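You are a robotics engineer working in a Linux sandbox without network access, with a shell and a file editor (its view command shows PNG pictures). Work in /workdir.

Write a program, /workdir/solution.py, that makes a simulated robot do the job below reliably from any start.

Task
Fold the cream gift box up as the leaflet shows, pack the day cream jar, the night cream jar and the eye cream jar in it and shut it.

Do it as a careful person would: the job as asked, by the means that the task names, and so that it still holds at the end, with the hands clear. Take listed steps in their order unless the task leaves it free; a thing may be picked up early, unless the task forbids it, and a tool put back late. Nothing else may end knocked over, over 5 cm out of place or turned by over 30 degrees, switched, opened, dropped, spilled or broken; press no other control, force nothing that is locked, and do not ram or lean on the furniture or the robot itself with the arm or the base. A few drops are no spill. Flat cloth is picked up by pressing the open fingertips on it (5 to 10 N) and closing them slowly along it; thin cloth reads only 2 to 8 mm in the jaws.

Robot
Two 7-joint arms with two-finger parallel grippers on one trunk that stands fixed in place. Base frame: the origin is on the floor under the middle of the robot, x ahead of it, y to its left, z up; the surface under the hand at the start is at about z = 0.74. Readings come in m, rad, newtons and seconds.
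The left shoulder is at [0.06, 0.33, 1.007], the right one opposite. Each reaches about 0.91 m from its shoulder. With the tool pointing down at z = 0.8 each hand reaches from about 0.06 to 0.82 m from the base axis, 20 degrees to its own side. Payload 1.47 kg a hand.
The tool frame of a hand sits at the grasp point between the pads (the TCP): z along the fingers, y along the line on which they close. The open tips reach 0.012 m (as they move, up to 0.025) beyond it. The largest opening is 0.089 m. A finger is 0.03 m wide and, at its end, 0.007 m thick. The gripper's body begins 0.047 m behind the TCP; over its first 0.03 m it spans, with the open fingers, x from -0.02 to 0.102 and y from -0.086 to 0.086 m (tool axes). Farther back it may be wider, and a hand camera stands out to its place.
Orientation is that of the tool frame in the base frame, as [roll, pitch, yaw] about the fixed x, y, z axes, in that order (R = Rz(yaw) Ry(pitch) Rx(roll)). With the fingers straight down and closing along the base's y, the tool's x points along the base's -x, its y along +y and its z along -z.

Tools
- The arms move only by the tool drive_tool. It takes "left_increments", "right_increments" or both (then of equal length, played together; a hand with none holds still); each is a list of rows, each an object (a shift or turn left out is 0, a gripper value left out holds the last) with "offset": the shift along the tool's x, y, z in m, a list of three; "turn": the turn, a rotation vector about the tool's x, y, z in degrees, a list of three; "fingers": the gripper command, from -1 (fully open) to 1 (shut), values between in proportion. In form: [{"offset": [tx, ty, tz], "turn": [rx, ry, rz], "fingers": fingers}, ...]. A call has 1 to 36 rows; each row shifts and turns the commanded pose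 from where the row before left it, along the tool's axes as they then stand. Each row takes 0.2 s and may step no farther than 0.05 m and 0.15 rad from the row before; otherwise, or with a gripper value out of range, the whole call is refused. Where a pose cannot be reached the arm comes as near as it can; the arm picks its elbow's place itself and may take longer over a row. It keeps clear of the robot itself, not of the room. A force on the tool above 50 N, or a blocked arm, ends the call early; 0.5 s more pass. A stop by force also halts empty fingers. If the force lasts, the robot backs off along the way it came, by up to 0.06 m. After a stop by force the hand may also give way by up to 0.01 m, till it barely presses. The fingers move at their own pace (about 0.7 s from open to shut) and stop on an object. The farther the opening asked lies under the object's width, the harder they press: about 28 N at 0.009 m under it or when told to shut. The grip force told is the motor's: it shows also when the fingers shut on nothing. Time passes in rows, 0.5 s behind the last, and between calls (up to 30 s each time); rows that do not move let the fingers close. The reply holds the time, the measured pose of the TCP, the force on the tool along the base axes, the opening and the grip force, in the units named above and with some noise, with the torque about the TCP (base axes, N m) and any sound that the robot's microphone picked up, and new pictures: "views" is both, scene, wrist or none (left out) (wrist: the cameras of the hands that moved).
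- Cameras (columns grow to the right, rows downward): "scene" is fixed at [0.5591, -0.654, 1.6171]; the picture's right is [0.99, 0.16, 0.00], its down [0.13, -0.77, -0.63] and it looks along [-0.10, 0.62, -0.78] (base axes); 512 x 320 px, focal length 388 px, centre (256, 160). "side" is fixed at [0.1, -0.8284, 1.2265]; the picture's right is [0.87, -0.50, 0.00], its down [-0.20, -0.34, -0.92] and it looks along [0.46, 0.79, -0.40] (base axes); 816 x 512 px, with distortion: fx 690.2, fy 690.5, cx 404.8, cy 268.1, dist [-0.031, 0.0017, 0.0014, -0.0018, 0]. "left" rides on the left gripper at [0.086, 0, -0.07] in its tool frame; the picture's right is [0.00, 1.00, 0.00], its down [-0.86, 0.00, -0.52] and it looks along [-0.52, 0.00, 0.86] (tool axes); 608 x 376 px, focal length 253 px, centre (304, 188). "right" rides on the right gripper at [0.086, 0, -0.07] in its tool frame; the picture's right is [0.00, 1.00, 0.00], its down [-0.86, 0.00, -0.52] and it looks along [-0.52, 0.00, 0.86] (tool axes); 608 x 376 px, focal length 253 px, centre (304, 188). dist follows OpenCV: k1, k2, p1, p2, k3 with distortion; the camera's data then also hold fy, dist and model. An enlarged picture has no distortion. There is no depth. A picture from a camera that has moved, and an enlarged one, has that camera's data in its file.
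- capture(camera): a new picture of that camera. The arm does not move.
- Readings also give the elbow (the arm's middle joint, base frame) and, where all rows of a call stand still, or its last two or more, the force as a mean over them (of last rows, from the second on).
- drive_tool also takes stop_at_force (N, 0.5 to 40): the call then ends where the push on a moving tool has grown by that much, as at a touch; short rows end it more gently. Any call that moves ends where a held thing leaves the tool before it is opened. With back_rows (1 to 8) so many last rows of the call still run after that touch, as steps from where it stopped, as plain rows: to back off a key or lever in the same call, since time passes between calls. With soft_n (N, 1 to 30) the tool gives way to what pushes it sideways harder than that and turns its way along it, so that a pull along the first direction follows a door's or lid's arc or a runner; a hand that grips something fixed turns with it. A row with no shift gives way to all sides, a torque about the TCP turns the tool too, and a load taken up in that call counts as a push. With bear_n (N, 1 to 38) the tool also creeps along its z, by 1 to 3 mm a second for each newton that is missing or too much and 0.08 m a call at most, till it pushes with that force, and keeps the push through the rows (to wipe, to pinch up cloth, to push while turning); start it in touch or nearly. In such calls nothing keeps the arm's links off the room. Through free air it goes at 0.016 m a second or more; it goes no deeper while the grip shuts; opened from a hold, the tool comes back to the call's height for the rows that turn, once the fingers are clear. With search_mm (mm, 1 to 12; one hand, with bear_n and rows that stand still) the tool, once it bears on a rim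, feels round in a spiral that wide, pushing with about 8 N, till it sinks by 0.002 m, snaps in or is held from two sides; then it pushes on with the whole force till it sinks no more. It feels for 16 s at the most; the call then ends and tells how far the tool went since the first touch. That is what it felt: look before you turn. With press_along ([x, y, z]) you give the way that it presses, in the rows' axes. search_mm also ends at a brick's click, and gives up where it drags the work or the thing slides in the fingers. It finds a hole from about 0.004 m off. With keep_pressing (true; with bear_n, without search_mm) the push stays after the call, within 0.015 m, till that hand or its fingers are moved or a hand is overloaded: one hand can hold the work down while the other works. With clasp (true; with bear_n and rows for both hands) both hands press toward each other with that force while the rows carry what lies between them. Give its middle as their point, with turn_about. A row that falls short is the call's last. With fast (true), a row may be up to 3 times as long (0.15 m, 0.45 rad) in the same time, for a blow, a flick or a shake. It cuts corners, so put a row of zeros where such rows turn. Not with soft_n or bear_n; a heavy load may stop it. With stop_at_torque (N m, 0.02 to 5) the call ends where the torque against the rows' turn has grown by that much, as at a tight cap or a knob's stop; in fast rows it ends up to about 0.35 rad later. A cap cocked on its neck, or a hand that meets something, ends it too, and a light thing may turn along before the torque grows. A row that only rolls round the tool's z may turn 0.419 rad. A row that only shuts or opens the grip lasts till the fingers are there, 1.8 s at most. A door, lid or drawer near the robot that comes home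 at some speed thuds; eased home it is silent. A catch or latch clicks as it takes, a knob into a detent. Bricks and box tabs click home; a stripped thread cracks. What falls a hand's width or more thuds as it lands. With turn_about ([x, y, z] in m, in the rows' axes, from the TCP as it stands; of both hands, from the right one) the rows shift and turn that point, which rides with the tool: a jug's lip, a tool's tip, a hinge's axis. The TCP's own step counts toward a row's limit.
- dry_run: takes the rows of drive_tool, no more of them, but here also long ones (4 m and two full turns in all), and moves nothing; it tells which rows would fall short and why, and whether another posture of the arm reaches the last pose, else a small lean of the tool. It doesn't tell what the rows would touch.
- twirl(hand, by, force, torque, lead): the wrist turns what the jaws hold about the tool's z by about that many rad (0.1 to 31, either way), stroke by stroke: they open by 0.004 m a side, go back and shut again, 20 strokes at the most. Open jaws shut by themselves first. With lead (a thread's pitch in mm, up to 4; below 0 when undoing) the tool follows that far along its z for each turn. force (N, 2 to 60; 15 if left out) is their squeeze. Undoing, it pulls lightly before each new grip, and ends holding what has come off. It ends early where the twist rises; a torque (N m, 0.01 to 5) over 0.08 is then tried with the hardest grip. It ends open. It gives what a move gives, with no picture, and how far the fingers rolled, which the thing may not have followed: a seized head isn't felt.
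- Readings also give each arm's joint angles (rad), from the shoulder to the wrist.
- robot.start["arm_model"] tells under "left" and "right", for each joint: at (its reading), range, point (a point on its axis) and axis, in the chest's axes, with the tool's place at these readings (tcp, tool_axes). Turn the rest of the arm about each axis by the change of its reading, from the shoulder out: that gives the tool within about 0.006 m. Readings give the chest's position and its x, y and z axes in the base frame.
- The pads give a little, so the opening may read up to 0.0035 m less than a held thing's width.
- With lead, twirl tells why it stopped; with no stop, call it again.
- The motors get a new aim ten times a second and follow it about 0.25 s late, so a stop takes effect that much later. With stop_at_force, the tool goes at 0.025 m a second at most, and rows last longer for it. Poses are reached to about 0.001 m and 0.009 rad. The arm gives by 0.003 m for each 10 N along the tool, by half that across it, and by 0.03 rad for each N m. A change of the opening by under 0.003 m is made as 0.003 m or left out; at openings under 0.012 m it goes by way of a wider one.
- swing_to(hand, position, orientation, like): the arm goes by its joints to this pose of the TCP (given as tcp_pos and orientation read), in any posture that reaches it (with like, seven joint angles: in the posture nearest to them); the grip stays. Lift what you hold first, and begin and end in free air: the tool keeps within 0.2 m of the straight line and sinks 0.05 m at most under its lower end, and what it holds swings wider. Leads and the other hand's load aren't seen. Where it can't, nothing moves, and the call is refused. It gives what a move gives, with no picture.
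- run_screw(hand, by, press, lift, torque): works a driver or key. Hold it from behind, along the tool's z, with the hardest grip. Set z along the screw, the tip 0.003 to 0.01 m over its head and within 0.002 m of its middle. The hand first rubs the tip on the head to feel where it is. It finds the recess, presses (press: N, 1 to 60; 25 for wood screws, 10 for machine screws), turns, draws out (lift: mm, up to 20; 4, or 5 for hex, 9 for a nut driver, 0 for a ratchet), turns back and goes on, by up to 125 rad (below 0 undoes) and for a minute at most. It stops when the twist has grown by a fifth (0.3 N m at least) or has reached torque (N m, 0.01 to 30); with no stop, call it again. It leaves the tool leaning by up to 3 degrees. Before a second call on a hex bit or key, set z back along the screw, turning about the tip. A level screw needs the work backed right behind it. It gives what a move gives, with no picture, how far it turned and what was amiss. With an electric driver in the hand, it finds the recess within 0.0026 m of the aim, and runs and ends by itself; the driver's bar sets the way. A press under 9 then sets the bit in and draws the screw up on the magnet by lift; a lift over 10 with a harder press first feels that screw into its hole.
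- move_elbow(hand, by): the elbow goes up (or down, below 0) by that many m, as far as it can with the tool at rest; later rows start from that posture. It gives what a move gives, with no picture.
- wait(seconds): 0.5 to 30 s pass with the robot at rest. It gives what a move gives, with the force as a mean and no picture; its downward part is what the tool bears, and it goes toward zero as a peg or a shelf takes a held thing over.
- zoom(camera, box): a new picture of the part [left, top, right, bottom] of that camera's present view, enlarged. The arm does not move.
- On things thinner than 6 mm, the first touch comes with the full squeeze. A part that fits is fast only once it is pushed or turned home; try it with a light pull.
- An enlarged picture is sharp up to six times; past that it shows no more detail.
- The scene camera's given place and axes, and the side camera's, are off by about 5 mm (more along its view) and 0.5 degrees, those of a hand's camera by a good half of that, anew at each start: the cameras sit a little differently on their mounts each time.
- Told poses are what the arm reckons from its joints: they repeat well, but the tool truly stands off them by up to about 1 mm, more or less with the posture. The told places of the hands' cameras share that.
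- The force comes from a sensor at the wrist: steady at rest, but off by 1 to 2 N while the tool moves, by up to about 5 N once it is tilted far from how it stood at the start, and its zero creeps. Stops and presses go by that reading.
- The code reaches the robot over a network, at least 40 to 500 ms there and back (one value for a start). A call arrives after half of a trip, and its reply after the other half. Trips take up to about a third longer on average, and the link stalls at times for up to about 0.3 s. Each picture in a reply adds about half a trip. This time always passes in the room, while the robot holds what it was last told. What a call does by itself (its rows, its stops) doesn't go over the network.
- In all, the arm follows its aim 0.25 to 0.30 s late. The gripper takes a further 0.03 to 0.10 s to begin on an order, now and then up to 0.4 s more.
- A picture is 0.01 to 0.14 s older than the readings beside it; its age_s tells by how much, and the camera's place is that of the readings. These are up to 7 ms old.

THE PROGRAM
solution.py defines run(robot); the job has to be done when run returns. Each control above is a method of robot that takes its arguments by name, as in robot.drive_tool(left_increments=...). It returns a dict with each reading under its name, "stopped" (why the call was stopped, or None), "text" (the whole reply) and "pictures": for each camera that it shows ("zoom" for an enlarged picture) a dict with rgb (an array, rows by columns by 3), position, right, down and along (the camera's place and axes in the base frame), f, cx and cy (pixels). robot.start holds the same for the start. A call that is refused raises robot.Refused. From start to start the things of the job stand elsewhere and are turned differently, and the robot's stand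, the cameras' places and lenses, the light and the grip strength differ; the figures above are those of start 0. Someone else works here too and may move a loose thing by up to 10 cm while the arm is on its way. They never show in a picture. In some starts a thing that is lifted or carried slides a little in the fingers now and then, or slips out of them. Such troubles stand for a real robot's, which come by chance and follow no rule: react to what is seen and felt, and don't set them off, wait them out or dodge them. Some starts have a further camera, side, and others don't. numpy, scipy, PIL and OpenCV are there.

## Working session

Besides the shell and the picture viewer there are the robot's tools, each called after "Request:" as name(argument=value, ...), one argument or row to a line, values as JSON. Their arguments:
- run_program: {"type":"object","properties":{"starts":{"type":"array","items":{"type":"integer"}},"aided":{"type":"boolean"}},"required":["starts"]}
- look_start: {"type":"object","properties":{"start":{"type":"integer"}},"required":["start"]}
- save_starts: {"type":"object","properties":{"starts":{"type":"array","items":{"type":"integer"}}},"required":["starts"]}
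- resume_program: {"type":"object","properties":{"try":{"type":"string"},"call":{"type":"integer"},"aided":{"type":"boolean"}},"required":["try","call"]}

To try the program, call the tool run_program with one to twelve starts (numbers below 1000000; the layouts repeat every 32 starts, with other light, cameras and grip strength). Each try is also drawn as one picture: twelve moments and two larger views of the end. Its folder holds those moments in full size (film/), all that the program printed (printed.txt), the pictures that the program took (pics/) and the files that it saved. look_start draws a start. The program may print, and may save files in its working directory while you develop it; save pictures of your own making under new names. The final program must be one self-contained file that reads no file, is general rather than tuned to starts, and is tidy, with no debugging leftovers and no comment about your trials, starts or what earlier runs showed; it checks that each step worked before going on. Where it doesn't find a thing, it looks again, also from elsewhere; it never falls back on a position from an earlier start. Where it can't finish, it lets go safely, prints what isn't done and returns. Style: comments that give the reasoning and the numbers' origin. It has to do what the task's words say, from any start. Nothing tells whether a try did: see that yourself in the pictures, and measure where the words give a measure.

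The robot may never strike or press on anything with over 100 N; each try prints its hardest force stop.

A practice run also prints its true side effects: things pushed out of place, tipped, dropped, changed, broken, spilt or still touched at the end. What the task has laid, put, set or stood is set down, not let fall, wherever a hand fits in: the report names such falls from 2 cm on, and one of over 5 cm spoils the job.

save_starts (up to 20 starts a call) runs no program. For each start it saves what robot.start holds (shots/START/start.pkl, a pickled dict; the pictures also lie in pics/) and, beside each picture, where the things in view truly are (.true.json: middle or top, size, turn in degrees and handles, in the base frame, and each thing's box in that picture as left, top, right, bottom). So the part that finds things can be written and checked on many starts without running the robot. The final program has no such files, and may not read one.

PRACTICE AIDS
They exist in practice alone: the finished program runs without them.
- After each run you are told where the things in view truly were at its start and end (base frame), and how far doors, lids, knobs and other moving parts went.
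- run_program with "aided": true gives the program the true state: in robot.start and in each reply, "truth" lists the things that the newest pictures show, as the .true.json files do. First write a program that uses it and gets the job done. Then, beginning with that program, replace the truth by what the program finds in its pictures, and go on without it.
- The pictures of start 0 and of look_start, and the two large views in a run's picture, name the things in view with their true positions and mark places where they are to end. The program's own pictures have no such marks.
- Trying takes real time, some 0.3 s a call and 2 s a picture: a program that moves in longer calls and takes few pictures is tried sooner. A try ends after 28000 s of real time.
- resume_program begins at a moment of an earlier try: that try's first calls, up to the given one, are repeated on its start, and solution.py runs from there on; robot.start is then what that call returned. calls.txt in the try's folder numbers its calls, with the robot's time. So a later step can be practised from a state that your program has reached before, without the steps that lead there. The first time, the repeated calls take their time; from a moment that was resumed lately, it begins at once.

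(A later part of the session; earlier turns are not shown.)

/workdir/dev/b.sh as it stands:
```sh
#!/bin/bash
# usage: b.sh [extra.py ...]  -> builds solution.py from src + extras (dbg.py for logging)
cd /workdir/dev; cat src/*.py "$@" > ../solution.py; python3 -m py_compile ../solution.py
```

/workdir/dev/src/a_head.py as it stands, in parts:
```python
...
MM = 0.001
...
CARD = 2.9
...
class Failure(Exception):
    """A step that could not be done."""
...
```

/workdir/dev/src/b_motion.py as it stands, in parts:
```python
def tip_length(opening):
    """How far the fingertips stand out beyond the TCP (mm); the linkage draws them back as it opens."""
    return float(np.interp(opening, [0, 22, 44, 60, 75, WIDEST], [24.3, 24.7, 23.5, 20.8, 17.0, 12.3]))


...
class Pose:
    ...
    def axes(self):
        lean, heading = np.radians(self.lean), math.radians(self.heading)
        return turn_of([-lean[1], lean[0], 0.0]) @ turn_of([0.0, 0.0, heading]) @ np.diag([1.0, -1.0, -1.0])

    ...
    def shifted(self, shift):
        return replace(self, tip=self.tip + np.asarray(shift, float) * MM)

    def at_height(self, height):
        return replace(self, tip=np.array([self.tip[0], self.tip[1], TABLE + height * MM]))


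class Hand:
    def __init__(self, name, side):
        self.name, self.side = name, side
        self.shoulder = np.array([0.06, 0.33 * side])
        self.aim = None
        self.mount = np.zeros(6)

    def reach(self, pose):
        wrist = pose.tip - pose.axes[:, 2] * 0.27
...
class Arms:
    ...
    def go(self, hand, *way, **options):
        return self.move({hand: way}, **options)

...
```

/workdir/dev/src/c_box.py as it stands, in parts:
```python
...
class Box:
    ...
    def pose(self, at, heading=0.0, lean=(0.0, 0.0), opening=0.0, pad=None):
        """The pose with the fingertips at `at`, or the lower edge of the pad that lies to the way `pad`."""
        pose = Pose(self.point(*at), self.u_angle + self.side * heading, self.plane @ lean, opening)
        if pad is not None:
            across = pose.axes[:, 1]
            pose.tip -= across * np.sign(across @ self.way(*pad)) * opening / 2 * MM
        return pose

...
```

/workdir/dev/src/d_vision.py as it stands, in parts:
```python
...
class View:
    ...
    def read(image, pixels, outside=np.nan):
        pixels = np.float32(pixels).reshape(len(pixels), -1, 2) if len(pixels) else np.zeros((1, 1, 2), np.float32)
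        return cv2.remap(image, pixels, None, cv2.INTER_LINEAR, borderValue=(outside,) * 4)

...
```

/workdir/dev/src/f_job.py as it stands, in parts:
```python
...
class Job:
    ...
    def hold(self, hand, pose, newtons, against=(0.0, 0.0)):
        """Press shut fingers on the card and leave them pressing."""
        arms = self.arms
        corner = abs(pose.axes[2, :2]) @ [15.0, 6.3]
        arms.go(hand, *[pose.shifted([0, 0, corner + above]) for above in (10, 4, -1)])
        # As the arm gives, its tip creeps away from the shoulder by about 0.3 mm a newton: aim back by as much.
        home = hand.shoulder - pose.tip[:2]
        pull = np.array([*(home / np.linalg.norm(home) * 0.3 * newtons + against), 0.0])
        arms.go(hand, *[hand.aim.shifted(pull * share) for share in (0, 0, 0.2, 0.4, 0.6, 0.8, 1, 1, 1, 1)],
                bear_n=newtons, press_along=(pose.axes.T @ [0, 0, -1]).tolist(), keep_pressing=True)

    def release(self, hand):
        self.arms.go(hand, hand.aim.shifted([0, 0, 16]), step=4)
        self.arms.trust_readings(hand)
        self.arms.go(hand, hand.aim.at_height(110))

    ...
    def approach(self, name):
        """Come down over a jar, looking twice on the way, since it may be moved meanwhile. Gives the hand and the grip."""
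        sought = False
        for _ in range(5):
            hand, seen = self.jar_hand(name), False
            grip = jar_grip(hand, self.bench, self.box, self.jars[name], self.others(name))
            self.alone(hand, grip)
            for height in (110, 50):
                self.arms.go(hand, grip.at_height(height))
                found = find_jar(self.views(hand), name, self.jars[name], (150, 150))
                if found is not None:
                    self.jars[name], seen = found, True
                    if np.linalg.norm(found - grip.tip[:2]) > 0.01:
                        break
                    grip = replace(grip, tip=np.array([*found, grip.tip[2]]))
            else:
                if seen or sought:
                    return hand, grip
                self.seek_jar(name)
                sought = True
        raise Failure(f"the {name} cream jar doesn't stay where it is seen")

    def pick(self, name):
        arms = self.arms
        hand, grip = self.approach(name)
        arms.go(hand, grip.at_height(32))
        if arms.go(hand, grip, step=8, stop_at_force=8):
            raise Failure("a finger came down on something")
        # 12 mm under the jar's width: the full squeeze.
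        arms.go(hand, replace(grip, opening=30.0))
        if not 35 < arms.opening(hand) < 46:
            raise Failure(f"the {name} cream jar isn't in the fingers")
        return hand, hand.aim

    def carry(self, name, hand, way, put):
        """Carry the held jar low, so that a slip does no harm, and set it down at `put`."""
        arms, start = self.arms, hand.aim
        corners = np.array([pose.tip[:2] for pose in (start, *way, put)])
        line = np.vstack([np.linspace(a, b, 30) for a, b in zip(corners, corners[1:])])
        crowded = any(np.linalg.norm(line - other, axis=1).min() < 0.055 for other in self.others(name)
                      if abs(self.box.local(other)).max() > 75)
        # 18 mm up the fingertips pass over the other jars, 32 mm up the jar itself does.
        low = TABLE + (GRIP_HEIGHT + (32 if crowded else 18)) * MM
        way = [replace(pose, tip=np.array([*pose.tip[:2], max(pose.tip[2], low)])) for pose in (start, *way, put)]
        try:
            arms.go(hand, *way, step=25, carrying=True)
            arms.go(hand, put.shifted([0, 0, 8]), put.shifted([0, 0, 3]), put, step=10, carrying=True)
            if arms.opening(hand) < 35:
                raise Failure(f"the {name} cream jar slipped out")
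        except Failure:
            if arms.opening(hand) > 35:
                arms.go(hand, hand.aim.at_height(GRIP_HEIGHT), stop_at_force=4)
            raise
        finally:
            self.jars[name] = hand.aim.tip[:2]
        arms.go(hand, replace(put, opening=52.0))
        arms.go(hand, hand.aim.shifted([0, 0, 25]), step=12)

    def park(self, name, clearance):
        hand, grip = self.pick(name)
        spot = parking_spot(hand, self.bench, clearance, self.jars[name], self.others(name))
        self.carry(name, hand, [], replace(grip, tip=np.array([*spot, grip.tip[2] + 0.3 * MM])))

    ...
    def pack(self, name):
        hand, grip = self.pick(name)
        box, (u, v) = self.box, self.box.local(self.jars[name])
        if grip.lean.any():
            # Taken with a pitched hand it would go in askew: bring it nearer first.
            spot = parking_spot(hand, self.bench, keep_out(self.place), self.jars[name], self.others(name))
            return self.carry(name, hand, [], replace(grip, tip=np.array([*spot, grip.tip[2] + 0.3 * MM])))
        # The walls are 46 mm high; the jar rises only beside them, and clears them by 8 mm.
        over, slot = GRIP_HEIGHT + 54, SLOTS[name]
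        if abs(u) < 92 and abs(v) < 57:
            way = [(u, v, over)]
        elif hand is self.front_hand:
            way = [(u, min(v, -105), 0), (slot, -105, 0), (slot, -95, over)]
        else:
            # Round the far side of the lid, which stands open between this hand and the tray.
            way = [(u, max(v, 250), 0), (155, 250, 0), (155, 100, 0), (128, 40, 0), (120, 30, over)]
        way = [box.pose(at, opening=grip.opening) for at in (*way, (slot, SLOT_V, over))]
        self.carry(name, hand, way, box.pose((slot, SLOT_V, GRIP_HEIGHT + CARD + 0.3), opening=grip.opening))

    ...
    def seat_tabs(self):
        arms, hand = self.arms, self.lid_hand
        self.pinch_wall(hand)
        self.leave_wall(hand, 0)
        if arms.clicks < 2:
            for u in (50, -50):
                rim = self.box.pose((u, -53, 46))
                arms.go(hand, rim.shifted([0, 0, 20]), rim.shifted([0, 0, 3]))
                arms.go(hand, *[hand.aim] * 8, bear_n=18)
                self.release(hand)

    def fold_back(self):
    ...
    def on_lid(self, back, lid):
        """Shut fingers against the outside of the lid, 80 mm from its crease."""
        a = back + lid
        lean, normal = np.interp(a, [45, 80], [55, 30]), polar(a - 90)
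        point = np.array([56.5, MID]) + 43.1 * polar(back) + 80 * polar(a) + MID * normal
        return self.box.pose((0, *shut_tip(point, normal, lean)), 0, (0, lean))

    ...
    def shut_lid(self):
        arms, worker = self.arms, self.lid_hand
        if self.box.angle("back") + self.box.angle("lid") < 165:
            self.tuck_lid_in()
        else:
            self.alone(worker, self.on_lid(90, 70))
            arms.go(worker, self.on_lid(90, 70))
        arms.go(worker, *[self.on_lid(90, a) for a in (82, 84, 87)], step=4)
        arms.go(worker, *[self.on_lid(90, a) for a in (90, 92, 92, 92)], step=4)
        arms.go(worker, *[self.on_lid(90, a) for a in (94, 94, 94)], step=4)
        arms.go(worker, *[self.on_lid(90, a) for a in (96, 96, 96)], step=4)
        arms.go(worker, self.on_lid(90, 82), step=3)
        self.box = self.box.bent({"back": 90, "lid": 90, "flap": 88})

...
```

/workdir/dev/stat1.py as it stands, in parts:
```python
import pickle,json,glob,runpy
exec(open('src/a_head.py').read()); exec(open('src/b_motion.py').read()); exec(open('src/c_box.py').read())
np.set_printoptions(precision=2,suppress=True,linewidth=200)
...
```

```bash
cd /workdir/runs; tail -n +11 033_start13/log.txt
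```

```text
   p[378] bw=91 l=50 lf=71 llw=90 rlw=90 box [0.1 2.7] | l [ -2.5 -59.8  48.5] F[-0.  0. -1.] | r [ 0.3 -4.8 96.8] F[-1.  0.  1.]
   p[379] bw=91 l=50 lf=71 llw=90 rlw=90 box [0.1 2.7] | l [   0.  -122.2  115.1] F[-0.  1. -1.] | r [ 0.3 -4.7 96.7] F[-1.  0.  1.]
   p[380] bw=91 l=65 lf=71 llw=90 rlw=90 box [0.1 1.7] | l [  -0.1 -122.   114.9] F[-0.  0. -0.] | r [  0.3 -16.6  78.6] F[-0. -0.  2.]
   p[381] bw=88 l=68 lf=104 llw=90 rlw=90 box [1.1 1.7] | l [  0.6 -40.9  64.2] F[-0. -3. -0.] | r [  0.2 -15.2  78.6] F[-0.  2.  1.]
   p[382] bw=88 l=78 lf=102 llw=90 rlw=90 box [1.1 1.7] | l [  0.2 -44.3  52.9] F[ 0. -3. -2.] | r [  0.5 -21.4  65. ] F[0. 2. 4.]
   p[383] bw=87 l=81 lf=94 llw=90 rlw=90 box [1.1 1.7] | l [  -0.1 -122.2   84.5] F[-0.  0. -0.] | r [ -0.2 -21.3  63.1] F[-1. -0.  1.]
   p[384] bw=87 l=88 lf=90 llw=90 rlw=90 box [1.1 1.7] | l [   0.  -122.    84.1] F[-0.  0. -0.] | r [  0.1 -22.4  53.7] F[ 0. -0.  1.]
   p[385] bw=88 l=92 lf=88 llw=90 rlw=90 box [1.1 1.7] | l [   0.  -122.    84.2] F[-0.  0. -0.] | r [  0.3 -23.7  47.9] F[ 0. -1.  2.]
   p[386] bw=88 l=94 lf=86 llw=90 rlw=90 box [1.1 1.7] | l [  -0.1 -122.    84.2] F[-0.  0. -0.] | r [  0.1 -23.5  45.2] F[-0. -1.  2.]
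   p[387] bw=88 l=95 lf=85 llw=90 rlw=90 box [1.1 1.7] | l [  -0.1 -122.    84.2] F[-0.  0. -0.] | r [  0.1 -23.5  42.9] F[-0. -1.  3.]
   p[388] bw=88 l=95 lf=84 llw=90 rlw=90 box [1.1 1.7] | l [   0.  -122.    84.1] F[ 0.  0. -0.] | r [  0.1 -22.1  59.8] F[-0. -0. -0.]
   p[389] bw=88 l=95 lf=84 llw=90 rlw=90 box [1.1 1.7]
   p[390] bw=88 l=95 lf=84 llw=90 box [1.1 1.7]
   p[391] bw=88 l=95 lf=84 llw=90 box [1.1 1.7]
[393] t=755 look at [490.3  34.1] -89.1 agree 1.00 err [-0.5 -1.1] -0.3 front=89(92) rim=82(82) inner=97(97) back=88(90) lid=95(90) flap=84(88) fs=90(89) ffe=90(90) fbe=89(86) fw=90(90) ns=90(89) nbe=89(88) nw=90(92)
  shut? True (np.float64(93.5), np.float32(0.93931717))
True
!! The box is folded, packed and shut.
```

```bash
cd /workdir/dev; python3 - <<'EOF'
p='src/f_job.py'; s=open(p).read()
a=s.index('        arms.go(worker, *[self.on_lid(90, a) for a in (82, 84, 87)]'); b=s.index('        arms.go(worker, self.on_lid(90, 82), step=3)')
s=s[:a]+'''        if arms.go(worker, *[self.on_lid(90, a) for a in (82, 86, 90, 92, 92)], step=4, stop_at_force=20):
            raise Failure("something is in the lid's way")
'''+s[b:]
s=s.replace('''        pull = np.array([*(home / np.linalg.norm(home) * 0.3 * newtons + against), 0.0])
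''','''        pull = np.array([*(home / np.linalg.norm(home) * 0.3 * newtons + against), 0.0])
        hand.unload = [0, 0, newtons / 2.7] - pull
''')
s=s.replace('''        self.arms.go(hand, hand.aim.shifted([0, 0, 16]), step=4)
''','''        unloaded = hand.aim.shifted(hand.unload)
        self.arms.go(hand, unloaded, unloaded.shifted([0, 0, 8]), step=4)
''')
s=s.replace('''        if arms.go(hand, grip, step=8, stop_at_force=8):
''','''        # The fingers grow longer as they shut; stop short by that much, and the hand can stand still meanwhile.
        short = grip.shifted((tip_length(grip.opening) - tip_length(30.0)) * grip.axes[:, 2])
        if arms.go(hand, short, step=8, stop_at_force=8):
''')
s=s.replace('''            arms.go(hand, put.shifted([0, 0, 8]), put.shifted([0, 0, 3]), put, step=10, carrying=True)
''','''            # By touch, since the jar may have slid in the fingers.
            arms.go(hand, put.shifted([0, 0, -4]), step=5, carrying=True, stop_at_force=3)
''')
s=s.replace("        arms.go(hand, replace(put, opening=52.0))\n","        arms.go(hand, replace(hand.aim, opening=52.0))\n")
s=s.replace("grip.tip[2] + 0.3 * MM","grip.tip[2]").replace("GRIP_HEIGHT + CARD + 0.3","GRIP_HEIGHT + CARD")
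s=s.replace('''            for u in (50, -50):
                rim = self.box.pose((u, -53, 46))
                arms.go(hand, rim.shifted([0, 0, 20]), rim.shifted([0, 0, 3]))
                arms.go(hand, *[hand.aim] * 8, bear_n=18)
                self.release(hand)
''','''            for u in (50, -50):
                rim = self.box.pose((u, -53, 46))
                arms.go(hand, rim.at_height(70))
                self.hold(hand, rim, 18)
                self.release(hand)
''')
open(p,'w').write(s)
p='src/b_motion.py'; s=open(p).read()
s=s.replace("        self.mount = np.zeros(6)\n","        self.mount = np.zeros(6)\n        self.unload = np.zeros(3)\n")
open(p,'w').write(s)
EOF
python3 mock2.py 99 46 | tail -3 | cut -c1-200;  ./b.sh dbg.py
```

```text
46 pack the eye cream jar t=684 hands 127 knuckle1/knuckle-1/330 | table 45 right/carrier-1 | card 3 right/carrier1/rim/327 | reach 645 right/329
46 shut the lid           t=725 hands 13 plate1/plate-1/345 | table 52 right/knuckle1 | card -2 left/carrier-1/flap/339 | reach 603 left/332
[[10.0, -219.0], [136.0, -84.0], [156.0, 10.0], [142.0, 170.0], [10.0, 286.0], [-10.0, 286.0], [-142.0, 170.0], [-156.0, -6.0], [-136.0, -84.0], [-10.0, -219.0]]
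```

Request:
run_program(
  starts=[46,50,64,37,41,58],
  aided=true,
)

```text
start 46: the program ran to its end; ended at 824 s after 421 calls; force stops 0; side effects: none; picture: runs/034_start46/film.png
truly, at the start (base frame, m): cream gift box middle [0.556, 0.121, 0.741], turned 79.0 degrees; day cream jar middle [0.572, 0.431, 0.752], turned 112.0 degrees; cream gift box inside top [0.554, 0.121, 0.743], turned 79.0 degrees; night cream jar middle [0.507, -0.059, 0.752], turned -30.0 degrees; eye cream jar middle [0.674, -0.133, 0.752], turned 6.0 degrees; cream gift box right lid wing middle [0.425, 0.251, 0.741], turned to 0.0 degrees (shut 90.0, open 0.0); cream gift box right back ear middle [0.501, 0.247, 0.741], turned to 0.0 degrees (shut 90.0, open 0.0); cream gift box lid middle [0.407, 0.15, 0.741], turned to -0.0 degrees (shut 90.0, open 0.0); cream gift box back wall middle [0.479, 0.136, 0.741], turned to -0.0 degrees (shut 90.0, open 0.0); cream gift box lid flap middle [0.34, 0.163, 0.741], turned to -0.0 degrees (shut 90.0, open 0.0); cream gift box right side middle [0.578, 0.232, 0.741], turned to 0.0 degrees (shut 90.0, open 0.0); cream gift box left back ear middle [0.458, 0.025, 0.741], turned to 0.0 degrees (shut 90.0, open 0.0); cream gift box left lid wing middle [0.385, 0.05, 0.741], turned to 0.0 degrees (shut 90.0, open 0.0); cream gift box right front ear middle [0.656, 0.216, 0.741], turned to -0.0 degrees (shut 90.0, open 0.0); cream gift box left side middle [0.534, 0.01, 0.741], turned to 0.0 degrees (shut 90.0, open 0.0); cream gift box front wall middle [0.633, 0.106, 0.741], turned to -0.0 degrees (shut 90.0, open 0.0)
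truly, at the end (base frame, m): cream gift box middle [0.566, -0.034, 0.741], turned -1.0 degrees; day cream jar middle [0.517, -0.032, 0.755], turned 111.0 degrees; cream gift box inside top [0.566, -0.032, 0.743], turned -1.0 degrees; night cream jar middle [0.565, -0.035, 0.755], turned -30.0 degrees; eye cream jar middle [0.614, -0.035, 0.755], turned 5.0 degrees; cream gift box wall top middle [0.565, -0.087, 0.785], turned to 82.6 degrees (shut 90.0, open 0.0); cream gift box lid flap middle [0.566, -0.079, 0.77], turned to 87.7 degrees (shut 90.0, open 0.0); cream gift box front wall middle [0.565, -0.091, 0.763], turned to 89.3 degrees (shut 90.0, open 0.0); cream gift box inner wall middle [0.566, -0.083, 0.764], turned to 96.3 degrees (shut 90.0, open 0.0); cream gift box right front ear middle [0.63, -0.088, 0.763], turned to 89.5 degrees (shut 90.0, open 0.0); cream gift box back wall middle [0.567, 0.024, 0.763], turned to 86.9 degrees (shut 90.0, open 0.0); cream gift box lid middle [0.566, -0.026, 0.786], turned to 91.5 degrees (shut 90.0, open 0.0); cream gift box right back ear middle [0.635, 0.019, 0.763], turned to 89.3 degrees (shut 90.0, open 0.0); cream gift box left front ear middle [0.501, -0.086, 0.763], turned to 89.5 degrees (shut 90.0, open 0.0); cream gift box left back ear middle [0.5, 0.021, 0.763], turned to 89.3 degrees (shut 90.0, open 0.0); cream gift box right lid wing middle [0.653, -0.031, 0.77], turned to 90.5 degrees (shut 90.0, open 0.0)
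truly, parts that move: cream gift box right lid wing turns from 90 (shut) to 0 (open) degrees: 0 at the start, 0 to 152.1 on the way, 90.5 at the end; cream gift box right back ear turns from 90 (shut) to 0 (open) degrees: 0 at the start, -11.7 to 167.9 on the way, 89.3 at the end; cream gift box lid turns from 90 (shut) to 0 (open) degrees: -0 at the start, -0.4 to 92.2 on the way, 91.5 at the end; cream gift box back wall turns from 90 (shut) to 0 (open) degrees: -0 at the start, -0 to 90.6 on the way, 86.9 at the end; cream gift box lid flap turns from 90 (shut) to 0 (open) degrees: -0 at the start, -0 to 140.6 on the way, 87.7 at the end; cream gift box right side turns from 90 (shut) to 0 (open) degrees: 0 at the start, 0 to 140 on the way, 88.7 at the end; cream gift box left back ear turns from 90 (shut) to 0 (open) degrees: 0 at the start, -21.4 to 171.9 on the way, 89.3 at the end; cream gift box left lid wing turns from 90 (shut) to 0 (open) degrees: 0 at the start, 0 to 155.4 on the way, 92.6 at the end
The box is folded, packed and shut.

start 50: the program ran to its end; ended at 870 s after 435 calls; force stops 0; side effects: none; picture: runs/034_start50/film.png
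truly, at the start (base frame, m): cream gift box middle [0.583, -0.094, 0.741], turned 117.0 degrees; day cream jar middle [0.52, 0.129, 0.752], turned 104.0 degrees; cream gift box inside top [0.581, -0.095, 0.743], turned 117.0 degrees; night cream jar middle [0.574, -0.292, 0.752], turned -165.0 degrees; eye cream jar middle [0.699, -0.291, 0.752], turned 26.0 degrees; cream gift box right side middle [0.531, 0.006, 0.741], turned to 0.0 degrees (shut 90.0, open 0.0); cream gift box right back ear middle [0.462, -0.03, 0.741], turned to 0.0 degrees (shut 90.0, open 0.0); cream gift box left lid wing middle [0.493, -0.256, 0.741], turned to 0.0 degrees (shut 90.0, open 0.0); cream gift box lid flap middle [0.387, -0.195, 0.741], turned to 0.0 degrees (shut 90.0, open 0.0); cream gift box lid middle [0.448, -0.164, 0.741], turned to -0.0 degrees (shut 90.0, open 0.0); cream gift box right front ear middle [0.602, 0.043, 0.741], turned to -0.0 degrees (shut 90.0, open 0.0); cream gift box right lid wing middle [0.399, -0.074, 0.741], turned to 0.0 degrees (shut 90.0, open 0.0); cream gift box left back ear middle [0.566, -0.23, 0.741], turned to 0.0 degrees (shut 90.0, open 0.0); cream gift box back wall middle [0.513, -0.13, 0.741], turned to -0.0 degrees (shut 90.0, open 0.0); cream gift box front wall middle [0.652, -0.058, 0.741], turned to -0.0 degrees (shut 90.0, open 0.0); cream gift box left side middle [0.635, -0.195, 0.741], turned to 0.0 degrees (shut 90.0, open 0.0)
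truly, at the end (base frame, m): cream gift box middle [0.574, 0.038, 0.741], turned -180.0 degrees; day cream jar middle [0.525, 0.038, 0.755], turned 104.0 degrees; cream gift box inside top [0.574, 0.037, 0.743], turned -180.0 degrees; night cream jar middle [0.574, 0.039, 0.755], turned -166.0 degrees; eye cream jar middle [0.622, 0.039, 0.755], turned 26.0 degrees; cream gift box wall top middle [0.574, 0.092, 0.785], turned to 83.8 degrees (shut 90.0, open 0.0); cream gift box front wall middle [0.574, 0.095, 0.763], turned to 89.3 degrees (shut 90.0, open 0.0); cream gift box inner wall middle [0.574, 0.088, 0.764], turned to 95.2 degrees (shut 90.0, open 0.0); cream gift box lid flap middle [0.574, 0.083, 0.766], turned to 85.8 degrees (shut 90.0, open 0.0); cream gift box left front ear middle [0.639, 0.092, 0.763], turned to 89.5 degrees (shut 90.0, open 0.0); cream gift box lid middle [0.574, 0.031, 0.784], turned to 93.7 degrees (shut 90.0, open 0.0); cream gift box back wall middle [0.574, -0.019, 0.763], turned to 87.1 degrees (shut 90.0, open 0.0); cream gift box right front ear middle [0.51, 0.092, 0.763], turned to 89.5 degrees (shut 90.0, open 0.0); cream gift box left back ear middle [0.642, -0.015, 0.763], turned to 89.3 degrees (shut 90.0, open 0.0); cream gift box right back ear middle [0.507, -0.015, 0.763], turned to 89.3 degrees (shut 90.0, open 0.0); cream gift box left lid wing middle [0.661, 0.034, 0.768], turned to 89.8 degrees (shut 90.0, open 0.0)
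truly, parts that move: cream gift box right side turns from 90 (shut) to 0 (open) degrees: 0 at the start, 0 to 142.8 on the way, 89.3 at the end; cream gift box right back ear turns from 90 (shut) to 0 (open) degrees: 0 at the start, -19.2 to 172 on the way, 89.3 at the end; cream gift box left lid wing turns from 90 (shut) to 0 (open) degrees: 0 at the start, 0 to 151.7 on the way, 89.8 at the end; cream gift box lid flap turns from 90 (shut) to 0 (open) degrees: 0 at the start, 0 to 140.8 on the way, 85.8 at the end; cream gift box lid turns from 90 (shut) to 0 (open) degrees: -0 at the start, -0.4 to 93.7 on the way, 93.7 at the end; cream gift box right front ear turns from 90 (shut) to 0 (open) degrees: -0 at the start, -19.2 to 171.9 on the way, 89.5 at the end; cream gift box right lid wing turns from 90 (shut) to 0 (open) degrees: 0 at the start, 0 to 151.5 on the way, 89.7 at the end; cream gift box left back ear turns from 90 (shut) to 0 (open) degrees: 0 at the start, -10.1 to 166.7 on the way, 89.3 at the end
The box is folded, packed and shut.

start 64: the program ran to its end; ended at 889 s after 431 calls; force stops 0; side effects: none; picture: runs/034_start64/film.png
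truly, at the start (base frame, m): cream gift box middle [0.588, 0.023, 0.741], turned 119.0 degrees; day cream jar middle [0.44, 0.186, 0.752], turned 67.0 degrees; cream gift box inside top [0.587, 0.022, 0.743], turned 119.0 degrees; night cream jar middle [0.637, -0.213, 0.752], turned 129.0 degrees; eye cream jar middle [0.363, -0.269, 0.752], turned 146.0 degrees; cream gift box right back ear middle [0.466, 0.084, 0.741], turned to 0.0 degrees (shut 90.0, open 0.0); cream gift box left lid wing middle [0.504, -0.141, 0.741], turned to 0.0 degrees (shut 90.0, open 0.0); cream gift box left back ear middle [0.575, -0.113, 0.741], turned to 0.0 degrees (shut 90.0, open 0.0); cream gift box right side middle [0.533, 0.122, 0.741], turned to 0.0 degrees (shut 90.0, open 0.0); cream gift box right lid wing middle [0.404, 0.038, 0.741], turned to 0.0 degrees (shut 90.0, open 0.0); cream gift box left side middle [0.643, -0.076, 0.741], turned to 0.0 degrees (shut 90.0, open 0.0); cream gift box back wall middle [0.52, -0.015, 0.741], turned to -0.0 degrees (shut 90.0, open 0.0); cream gift box right front ear middle [0.603, 0.161, 0.741], turned to -0.0 degrees (shut 90.0, open 0.0); cream gift box lid middle [0.456, -0.05, 0.741], turned to -0.0 degrees (shut 90.0, open 0.0); cream gift box lid flap middle [0.396, -0.084, 0.741], turned to 0.0 degrees (shut 90.0, open 0.0); cream gift box front wall middle [0.657, 0.061, 0.741], turned to -0.0 degrees (shut 90.0, open 0.0)
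truly, at the end (base frame, m): cream gift box middle [0.527, 0.038, 0.741], turned -179.0 degrees; day cream jar middle [0.478, 0.037, 0.755], turned 68.0 degrees; cream gift box inside top [0.527, 0.037, 0.743], turned -179.0 degrees; night cream jar middle [0.525, 0.038, 0.755], turned 130.0 degrees; eye cream jar middle [0.574, 0.041, 0.755], turned 151.0 degrees; cream gift box wall top middle [0.526, 0.092, 0.785], turned to 85.9 degrees (shut 90.0, open 0.0); cream gift box front wall middle [0.526, 0.095, 0.763], turned to 89.3 degrees (shut 90.0, open 0.0); cream gift box lid flap middle [0.526, 0.084, 0.767], turned to 86.4 degrees (shut 90.0, open 0.0); cream gift box inner wall middle [0.526, 0.088, 0.764], turned to 93.1 degrees (shut 90.0, open 0.0); cream gift box left front ear middle [0.591, 0.093, 0.763], turned to 89.5 degrees (shut 90.0, open 0.0); cream gift box lid middle [0.527, 0.031, 0.784], turned to 93.1 degrees (shut 90.0, open 0.0); cream gift box back wall middle [0.529, -0.019, 0.763], turned to 87.1 degrees (shut 90.0, open 0.0); cream gift box right front ear middle [0.461, 0.09, 0.763], turned to 89.5 degrees (shut 90.0, open 0.0); cream gift box left back ear middle [0.596, -0.014, 0.763], turned to 89.3 degrees (shut 90.0, open 0.0); cream gift box left lid wing middle [0.614, 0.036, 0.769], turned to 91.7 degrees (shut 90.0, open 0.0); cream gift box right back ear middle [0.461, -0.017, 0.763], turned to 89.3 degrees (shut 90.0, open 0.0)
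truly, parts that move: cream gift box right back ear turns from 90 (shut) to 0 (open) degrees: 0 at the start, -19.9 to 171 on the way, 89.3 at the end; cream gift box left lid wing turns from 90 (shut) to 0 (open) degrees: 0 at the start, 0 to 154.1 on the way, 91.7 at the end; cream gift box left back ear turns from 90 (shut) to 0 (open) degrees: 0 at the start, -10.3 to 168.6 on the way, 89.3 at the end; cream gift box right side turns from 90 (shut) to 0 (open) degrees: 0 at the start, 0 to 143 on the way, 89.2 at the end; cream gift box right lid wing turns from 90 (shut) to 0 (open) degrees: 0 at the start, 0 to 155.9 on the way, 92.7 at the end; cream gift box left side turns from 90 (shut) to 0 (open) degrees: 0 at the start, 0 to 139.3 on the way, 88.9 at the end; cream gift box back wall turns from 90 (shut) to 0 (open) degrees: -0 at the start, -0.1 to 90.6 on the way, 87.1 at the end; cream gift box right front ear turns from 90 (shut) to 0 (open) degrees: -0 at the start, -19.9 to 170.5 on the way, 89.5 at the end
The box is folded, packed and shut.

start 37: the program ran to its end; ended at 873 s after 435 calls; force stops 0; side effects: none; picture: runs/034_start37/film.png
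truly, at the start (base frame, m): cream gift box middle [0.579, -0.113, 0.741], turned -60.0 degrees; day cream jar middle [0.642, 0.158, 0.752], turned 113.0 degrees; cream gift box inside top [0.581, -0.113, 0.743], turned -60.0 degrees; night cream jar middle [0.512, -0.421, 0.752], turned 97.0 degrees; eye cream jar middle [0.726, -0.274, 0.752], turned -101.0 degrees; cream gift box left side middle [0.522, -0.016, 0.741], turned to 0.0 degrees (shut 90.0, open 0.0); cream gift box left front ear middle [0.453, -0.056, 0.741], turned to -0.0 degrees (shut 90.0, open 0.0); cream gift box left back ear middle [0.589, 0.023, 0.741], turned to 0.0 degrees (shut 90.0, open 0.0); cream gift box right front ear middle [0.567, -0.252, 0.741], turned to -0.0 degrees (shut 90.0, open 0.0); cream gift box front wall middle [0.511, -0.153, 0.741], turned to -0.0 degrees (shut 90.0, open 0.0); cream gift box left lid wing middle [0.66, 0.053, 0.741], turned to 0.0 degrees (shut 90.0, open 0.0); cream gift box wall top middle [0.49, -0.165, 0.741], turned to -0.0 degrees (shut 90.0, open 0.0); cream gift box inner wall middle [0.469, -0.178, 0.741], turned to -0.0 degrees (shut 90.0, open 0.0); cream gift box back wall middle [0.647, -0.074, 0.741], turned to -0.0 degrees (shut 90.0, open 0.0); cream gift box right side middle [0.636, -0.211, 0.741], turned to 0.0 degrees (shut 90.0, open 0.0); cream gift box lid middle [0.71, -0.037, 0.741], turned to -0.0 degrees (shut 90.0, open 0.0)
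truly, at the end (base frame, m): cream gift box middle [0.572, -0.039, 0.741], turned 0.0 degrees; day cream jar middle [0.523, -0.04, 0.755], turned 113.0 degrees; cream gift box inside top [0.572, -0.037, 0.743], turned 0.0 degrees; night cream jar middle [0.572, -0.041, 0.755], turned 97.0 degrees; eye cream jar middle [0.619, -0.039, 0.755], turned -100.0 degrees; cream gift box wall top middle [0.572, -0.093, 0.785], turned to 84.4 degrees (shut 90.0, open 0.0); cream gift box front wall middle [0.572, -0.096, 0.763], turned to 89.3 degrees (shut 90.0, open 0.0); cream gift box lid flap middle [0.572, -0.084, 0.766], turned to 86.0 degrees (shut 90.0, open 0.0); cream gift box inner wall middle [0.572, -0.089, 0.764], turned to 94.6 degrees (shut 90.0, open 0.0); cream gift box right front ear middle [0.636, -0.093, 0.763], turned to 89.5 degrees (shut 90.0, open 0.0); cream gift box lid middle [0.572, -0.032, 0.784], turned to 93.5 degrees (shut 90.0, open 0.0); cream gift box back wall middle [0.572, 0.019, 0.763], turned to 87.1 degrees (shut 90.0, open 0.0); cream gift box left front ear middle [0.507, -0.092, 0.763], turned to 89.5 degrees (shut 90.0, open 0.0); cream gift box right back ear middle [0.639, 0.014, 0.763], turned to 89.3 degrees (shut 90.0, open 0.0); cream gift box right lid wing middle [0.659, -0.034, 0.768], turned to 90.9 degrees (shut 90.0, open 0.0); cream gift box left back ear middle [0.505, 0.014, 0.763], turned to 89.3 degrees (shut 90.0, open 0.0)
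truly, parts that move: cream gift box left side turns from 90 (shut) to 0 (open) degrees: 0 at the start, 0 to 143.6 on the way, 89.3 at the end; cream gift box left front ear turns from 90 (shut) to 0 (open) degrees: -0 at the start, -21.4 to 170.6 on the way, 89.5 at the end; cream gift box left back ear turns from 90 (shut) to 0 (open) degrees: 0 at the start, -21.4 to 171.9 on the way, 89.3 at the end; cream gift box right front ear turns from 90 (shut) to 0 (open) degrees: -0 at the start, -9.8 to 169 on the way, 89.5 at the end; cream gift box front wall turns from 90 (shut) to 0 (open) degrees: -0 at the start, -0 to 90.7 on the way, 89.3 at the end; cream gift box left lid wing turns from 90 (shut) to 0 (open) degrees: 0 at the start, 0 to 152.1 on the way, 90.6 at the end; cream gift box wall top turns from 90 (shut) to 0 (open) degrees: -0 at the start, -0 to 98.6 on the way, 84.4 at the end; cream gift box inner wall turns from 90 (shut) to 0 (open) degrees: -0 at the start, -1.5 to 108.5 on the way, 94.6 at the end
The box is folded, packed and shut.

start 41: the program ran to its end; ended at 763 s after 407 calls; force stops 0; side effects: none; picture: runs/034_start41/film.png
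truly, at the start (base frame, m): cream gift box middle [0.456, 0.016, 0.741], turned -127.0 degrees; day cream jar middle [0.503, 0.302, 0.752], turned -133.0 degrees; cream gift box inside top [0.458, 0.015, 0.743], turned -127.0 degrees; night cream jar middle [0.44, -0.273, 0.752], turned 108.0 degrees; eye cream jar middle [0.421, -0.163, 0.752], turned -144.0 degrees; cream gift box right back ear middle [0.451, -0.121, 0.741], turned to 0.0 degrees (shut 90.0, open 0.0); cream gift box right lid wing middle [0.518, -0.158, 0.741], turned to 0.0 degrees (shut 90.0, open 0.0); cream gift box right side middle [0.388, -0.075, 0.741], turned to 0.0 degrees (shut 90.0, open 0.0); cream gift box left front ear middle [0.459, 0.154, 0.741], turned to -0.0 degrees (shut 90.0, open 0.0); cream gift box wall top middle [0.374, 0.078, 0.741], turned to -0.0 degrees (shut 90.0, open 0.0); cream gift box left side middle [0.524, 0.106, 0.741], turned to 0.0 degrees (shut 90.0, open 0.0); cream gift box front wall middle [0.393, 0.063, 0.741], turned to -0.0 degrees (shut 90.0, open 0.0); cream gift box inner wall middle [0.354, 0.092, 0.741], turned to -0.0 degrees (shut 90.0, open 0.0); cream gift box back wall middle [0.519, -0.031, 0.741], turned to -0.0 degrees (shut 90.0, open 0.0); cream gift box right front ear middle [0.324, -0.027, 0.741], turned to -0.0 degrees (shut 90.0, open 0.0); cream gift box lid middle [0.577, -0.075, 0.741], turned to -0.0 degrees (shut 90.0, open 0.0)
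truly, at the end (base frame, m): cream gift box middle [0.524, 0.029, 0.741], turned 179.0 degrees; day cream jar middle [0.474, 0.028, 0.755], turned -134.0 degrees; cream gift box inside top [0.524, 0.027, 0.743], turned 179.0 degrees; night cream jar middle [0.525, 0.026, 0.755], turned 107.0 degrees; eye cream jar middle [0.572, 0.026, 0.755], turned -145.0 degrees; cream gift box wall top middle [0.525, 0.082, 0.785], turned to 83.1 degrees (shut 90.0, open 0.0); cream gift box front wall middle [0.525, 0.086, 0.763], turned to 89.3 degrees (shut 90.0, open 0.0); cream gift box lid flap middle [0.525, 0.074, 0.768], turned to 86.6 degrees (shut 90.0, open 0.0); cream gift box inner wall middle [0.525, 0.079, 0.764], turned to 95.9 degrees (shut 90.0, open 0.0); cream gift box left front ear middle [0.589, 0.082, 0.763], turned to 89.5 degrees (shut 90.0, open 0.0); cream gift box back wall middle [0.524, -0.029, 0.763], turned to 87.0 degrees (shut 90.0, open 0.0); cream gift box left back ear middle [0.591, -0.025, 0.763], turned to 89.3 degrees (shut 90.0, open 0.0); cream gift box lid middle [0.524, 0.022, 0.785], turned to 92.8 degrees (shut 90.0, open 0.0); cream gift box right front ear middle [0.46, 0.083, 0.763], turned to 89.5 degrees (shut 90.0, open 0.0); cream gift box right back ear middle [0.456, -0.024, 0.763], turned to 89.3 degrees (shut 90.0, open 0.0); cream gift box left lid wing middle [0.611, 0.023, 0.769], turned to 90.4 degrees (shut 90.0, open 0.0)
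truly, parts that move: cream gift box right back ear turns from 90 (shut) to 0 (open) degrees: 0 at the start, -23.1 to 167.2 on the way, 89.3 at the end; cream gift box right lid wing turns from 90 (shut) to 0 (open) degrees: 0 at the start, 0 to 152.1 on the way, 90.4 at the end; cream gift box right side turns from 90 (shut) to 0 (open) degrees: 0 at the start, 0 to 144.2 on the way, 88.8 at the end; cream gift box left front ear turns from 90 (shut) to 0 (open) degrees: -0 at the start, -11.1 to 172 on the way, 89.5 at the end; cream gift box wall top turns from 90 (shut) to 0 (open) degrees: -0 at the start, -0 to 97.9 on the way, 83.1 at the end; cream gift box left side turns from 90 (shut) to 0 (open) degrees: 0 at the start, 0 to 139.7 on the way, 89.1 at the end; cream gift box front wall turns from 90 (shut) to 0 (open) degrees: -0 at the start, -0 to 90.8 on the way, 89.3 at the end; cream gift box inner wall turns from 90 (shut) to 0 (open) degrees: -0 at the start, -1.3 to 108.9 on the way, 95.9 at the end
The box is folded, packed and shut.

start 58: the program ran to its end; ended at 908 s after 452 calls; force stops 0; side effects: none; picture: runs/034_start58/film.png
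truly, at the start (base frame, m): cream gift box middle [0.548, 0.033, 0.741], turned -90.0 degrees; day cream jar middle [0.704, 0.293, 0.752], turned 60.0 degrees; cream gift box inside top [0.55, 0.033, 0.743], turned -90.0 degrees; night cream jar middle [0.437, -0.138, 0.752], turned -156.0 degrees; eye cream jar middle [0.51, -0.144, 0.752], turned 95.0 degrees; cream gift box left front ear middle [0.468, 0.146, 0.741], turned to -0.0 degrees (shut 90.0, open 0.0); cream gift box left side middle [0.548, 0.147, 0.741], turned to 0.0 degrees (shut 90.0, open 0.0); cream gift box inner wall middle [0.42, 0.033, 0.741], turned to 0.0 degrees (shut 90.0, open 0.0); cream gift box wall top middle [0.445, 0.033, 0.741], turned to -0.0 degrees (shut 90.0, open 0.0); cream gift box front wall middle [0.47, 0.033, 0.741], turned to -0.0 degrees (shut 90.0, open 0.0); cream gift box right front ear middle [0.468, -0.08, 0.741], turned to -0.0 degrees (shut 90.0, open 0.0); cream gift box right side middle [0.548, -0.08, 0.741], turned to 0.0 degrees (shut 90.0, open 0.0); cream gift box left back ear middle [0.626, 0.146, 0.741], turned to 0.0 degrees (shut 90.0, open 0.0); cream gift box back wall middle [0.626, 0.033, 0.741], turned to -0.0 degrees (shut 90.0, open 0.0); cream gift box right back ear middle [0.626, -0.08, 0.741], turned to 0.0 degrees (shut 90.0, open 0.0); cream gift box left lid wing middle [0.702, 0.136, 0.741], turned to 0.0 degrees (shut 90.0, open 0.0)
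truly, at the end (base frame, m): cream gift box middle [0.527, -0.031, 0.741], turned 1.0 degrees; day cream jar middle [0.479, -0.031, 0.755], turned 61.0 degrees; cream gift box inside top [0.527, -0.03, 0.743], turned 1.0 degrees; night cream jar middle [0.525, -0.03, 0.755], turned -155.0 degrees; eye cream jar middle [0.573, -0.029, 0.755], turned 96.0 degrees; cream gift box wall top middle [0.527, -0.085, 0.785], turned to 82.5 degrees (shut 90.0, open 0.0); cream gift box front wall middle [0.527, -0.088, 0.763], turned to 89.3 degrees (shut 90.0, open 0.0); cream gift box lid flap middle [0.527, -0.077, 0.768], turned to 86.8 degrees (shut 90.0, open 0.0); cream gift box inner wall middle [0.527, -0.081, 0.764], turned to 96.4 degrees (shut 90.0, open 0.0); cream gift box right front ear middle [0.592, -0.084, 0.763], turned to 89.5 degrees (shut 90.0, open 0.0); cream gift box back wall middle [0.526, 0.026, 0.763], turned to 87.0 degrees (shut 90.0, open 0.0); cream gift box right back ear middle [0.594, 0.023, 0.763], turned to 89.3 degrees (shut 90.0, open 0.0); cream gift box lid middle [0.527, -0.024, 0.785], turned to 92.6 degrees (shut 90.0, open 0.0); cream gift box left front ear middle [0.462, -0.085, 0.763], turned to 89.5 degrees (shut 90.0, open 0.0); cream gift box left back ear middle [0.459, 0.021, 0.763], turned to 89.3 degrees (shut 90.0, open 0.0); cream gift box right lid wing middle [0.614, -0.026, 0.769], turned to 89.7 degrees (shut 90.0, open 0.0)
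truly, parts that move: cream gift box left front ear turns from 90 (shut) to 0 (open) degrees: -0 at the start, -21.5 to 171.3 on the way, 89.5 at the end; cream gift box left side turns from 90 (shut) to 0 (open) degrees: 0 at the start, -0.1 to 143.6 on the way, 89.1 at the end; cream gift box inner wall turns from 90 (shut) to 0 (open) degrees: 0 at the start, -2.5 to 108.3 on the way, 96.4 at the end; cream gift box wall top turns from 90 (shut) to 0 (open) degrees: -0 at the start, -0 to 97.9 on the way, 82.5 at the end; cream gift box front wall turns from 90 (shut) to 0 (open) degrees: -0 at the start, -0 to 90.5 on the way, 89.3 at the end; cream gift box right front ear turns from 90 (shut) to 0 (open) degrees: -0 at the start, -9.5 to 170.4 on the way, 89.5 at the end; cream gift box right side turns from 90 (shut) to 0 (open) degrees: 0 at the start, -0.1 to 138.9 on the way, 88.7 at the end; cream gift box left back ear turns from 90 (shut) to 0 (open) degrees: 0 at the start, -21.5 to 167.4 on the way, 89.3 at the end
The box is folded, packed and shut.
```

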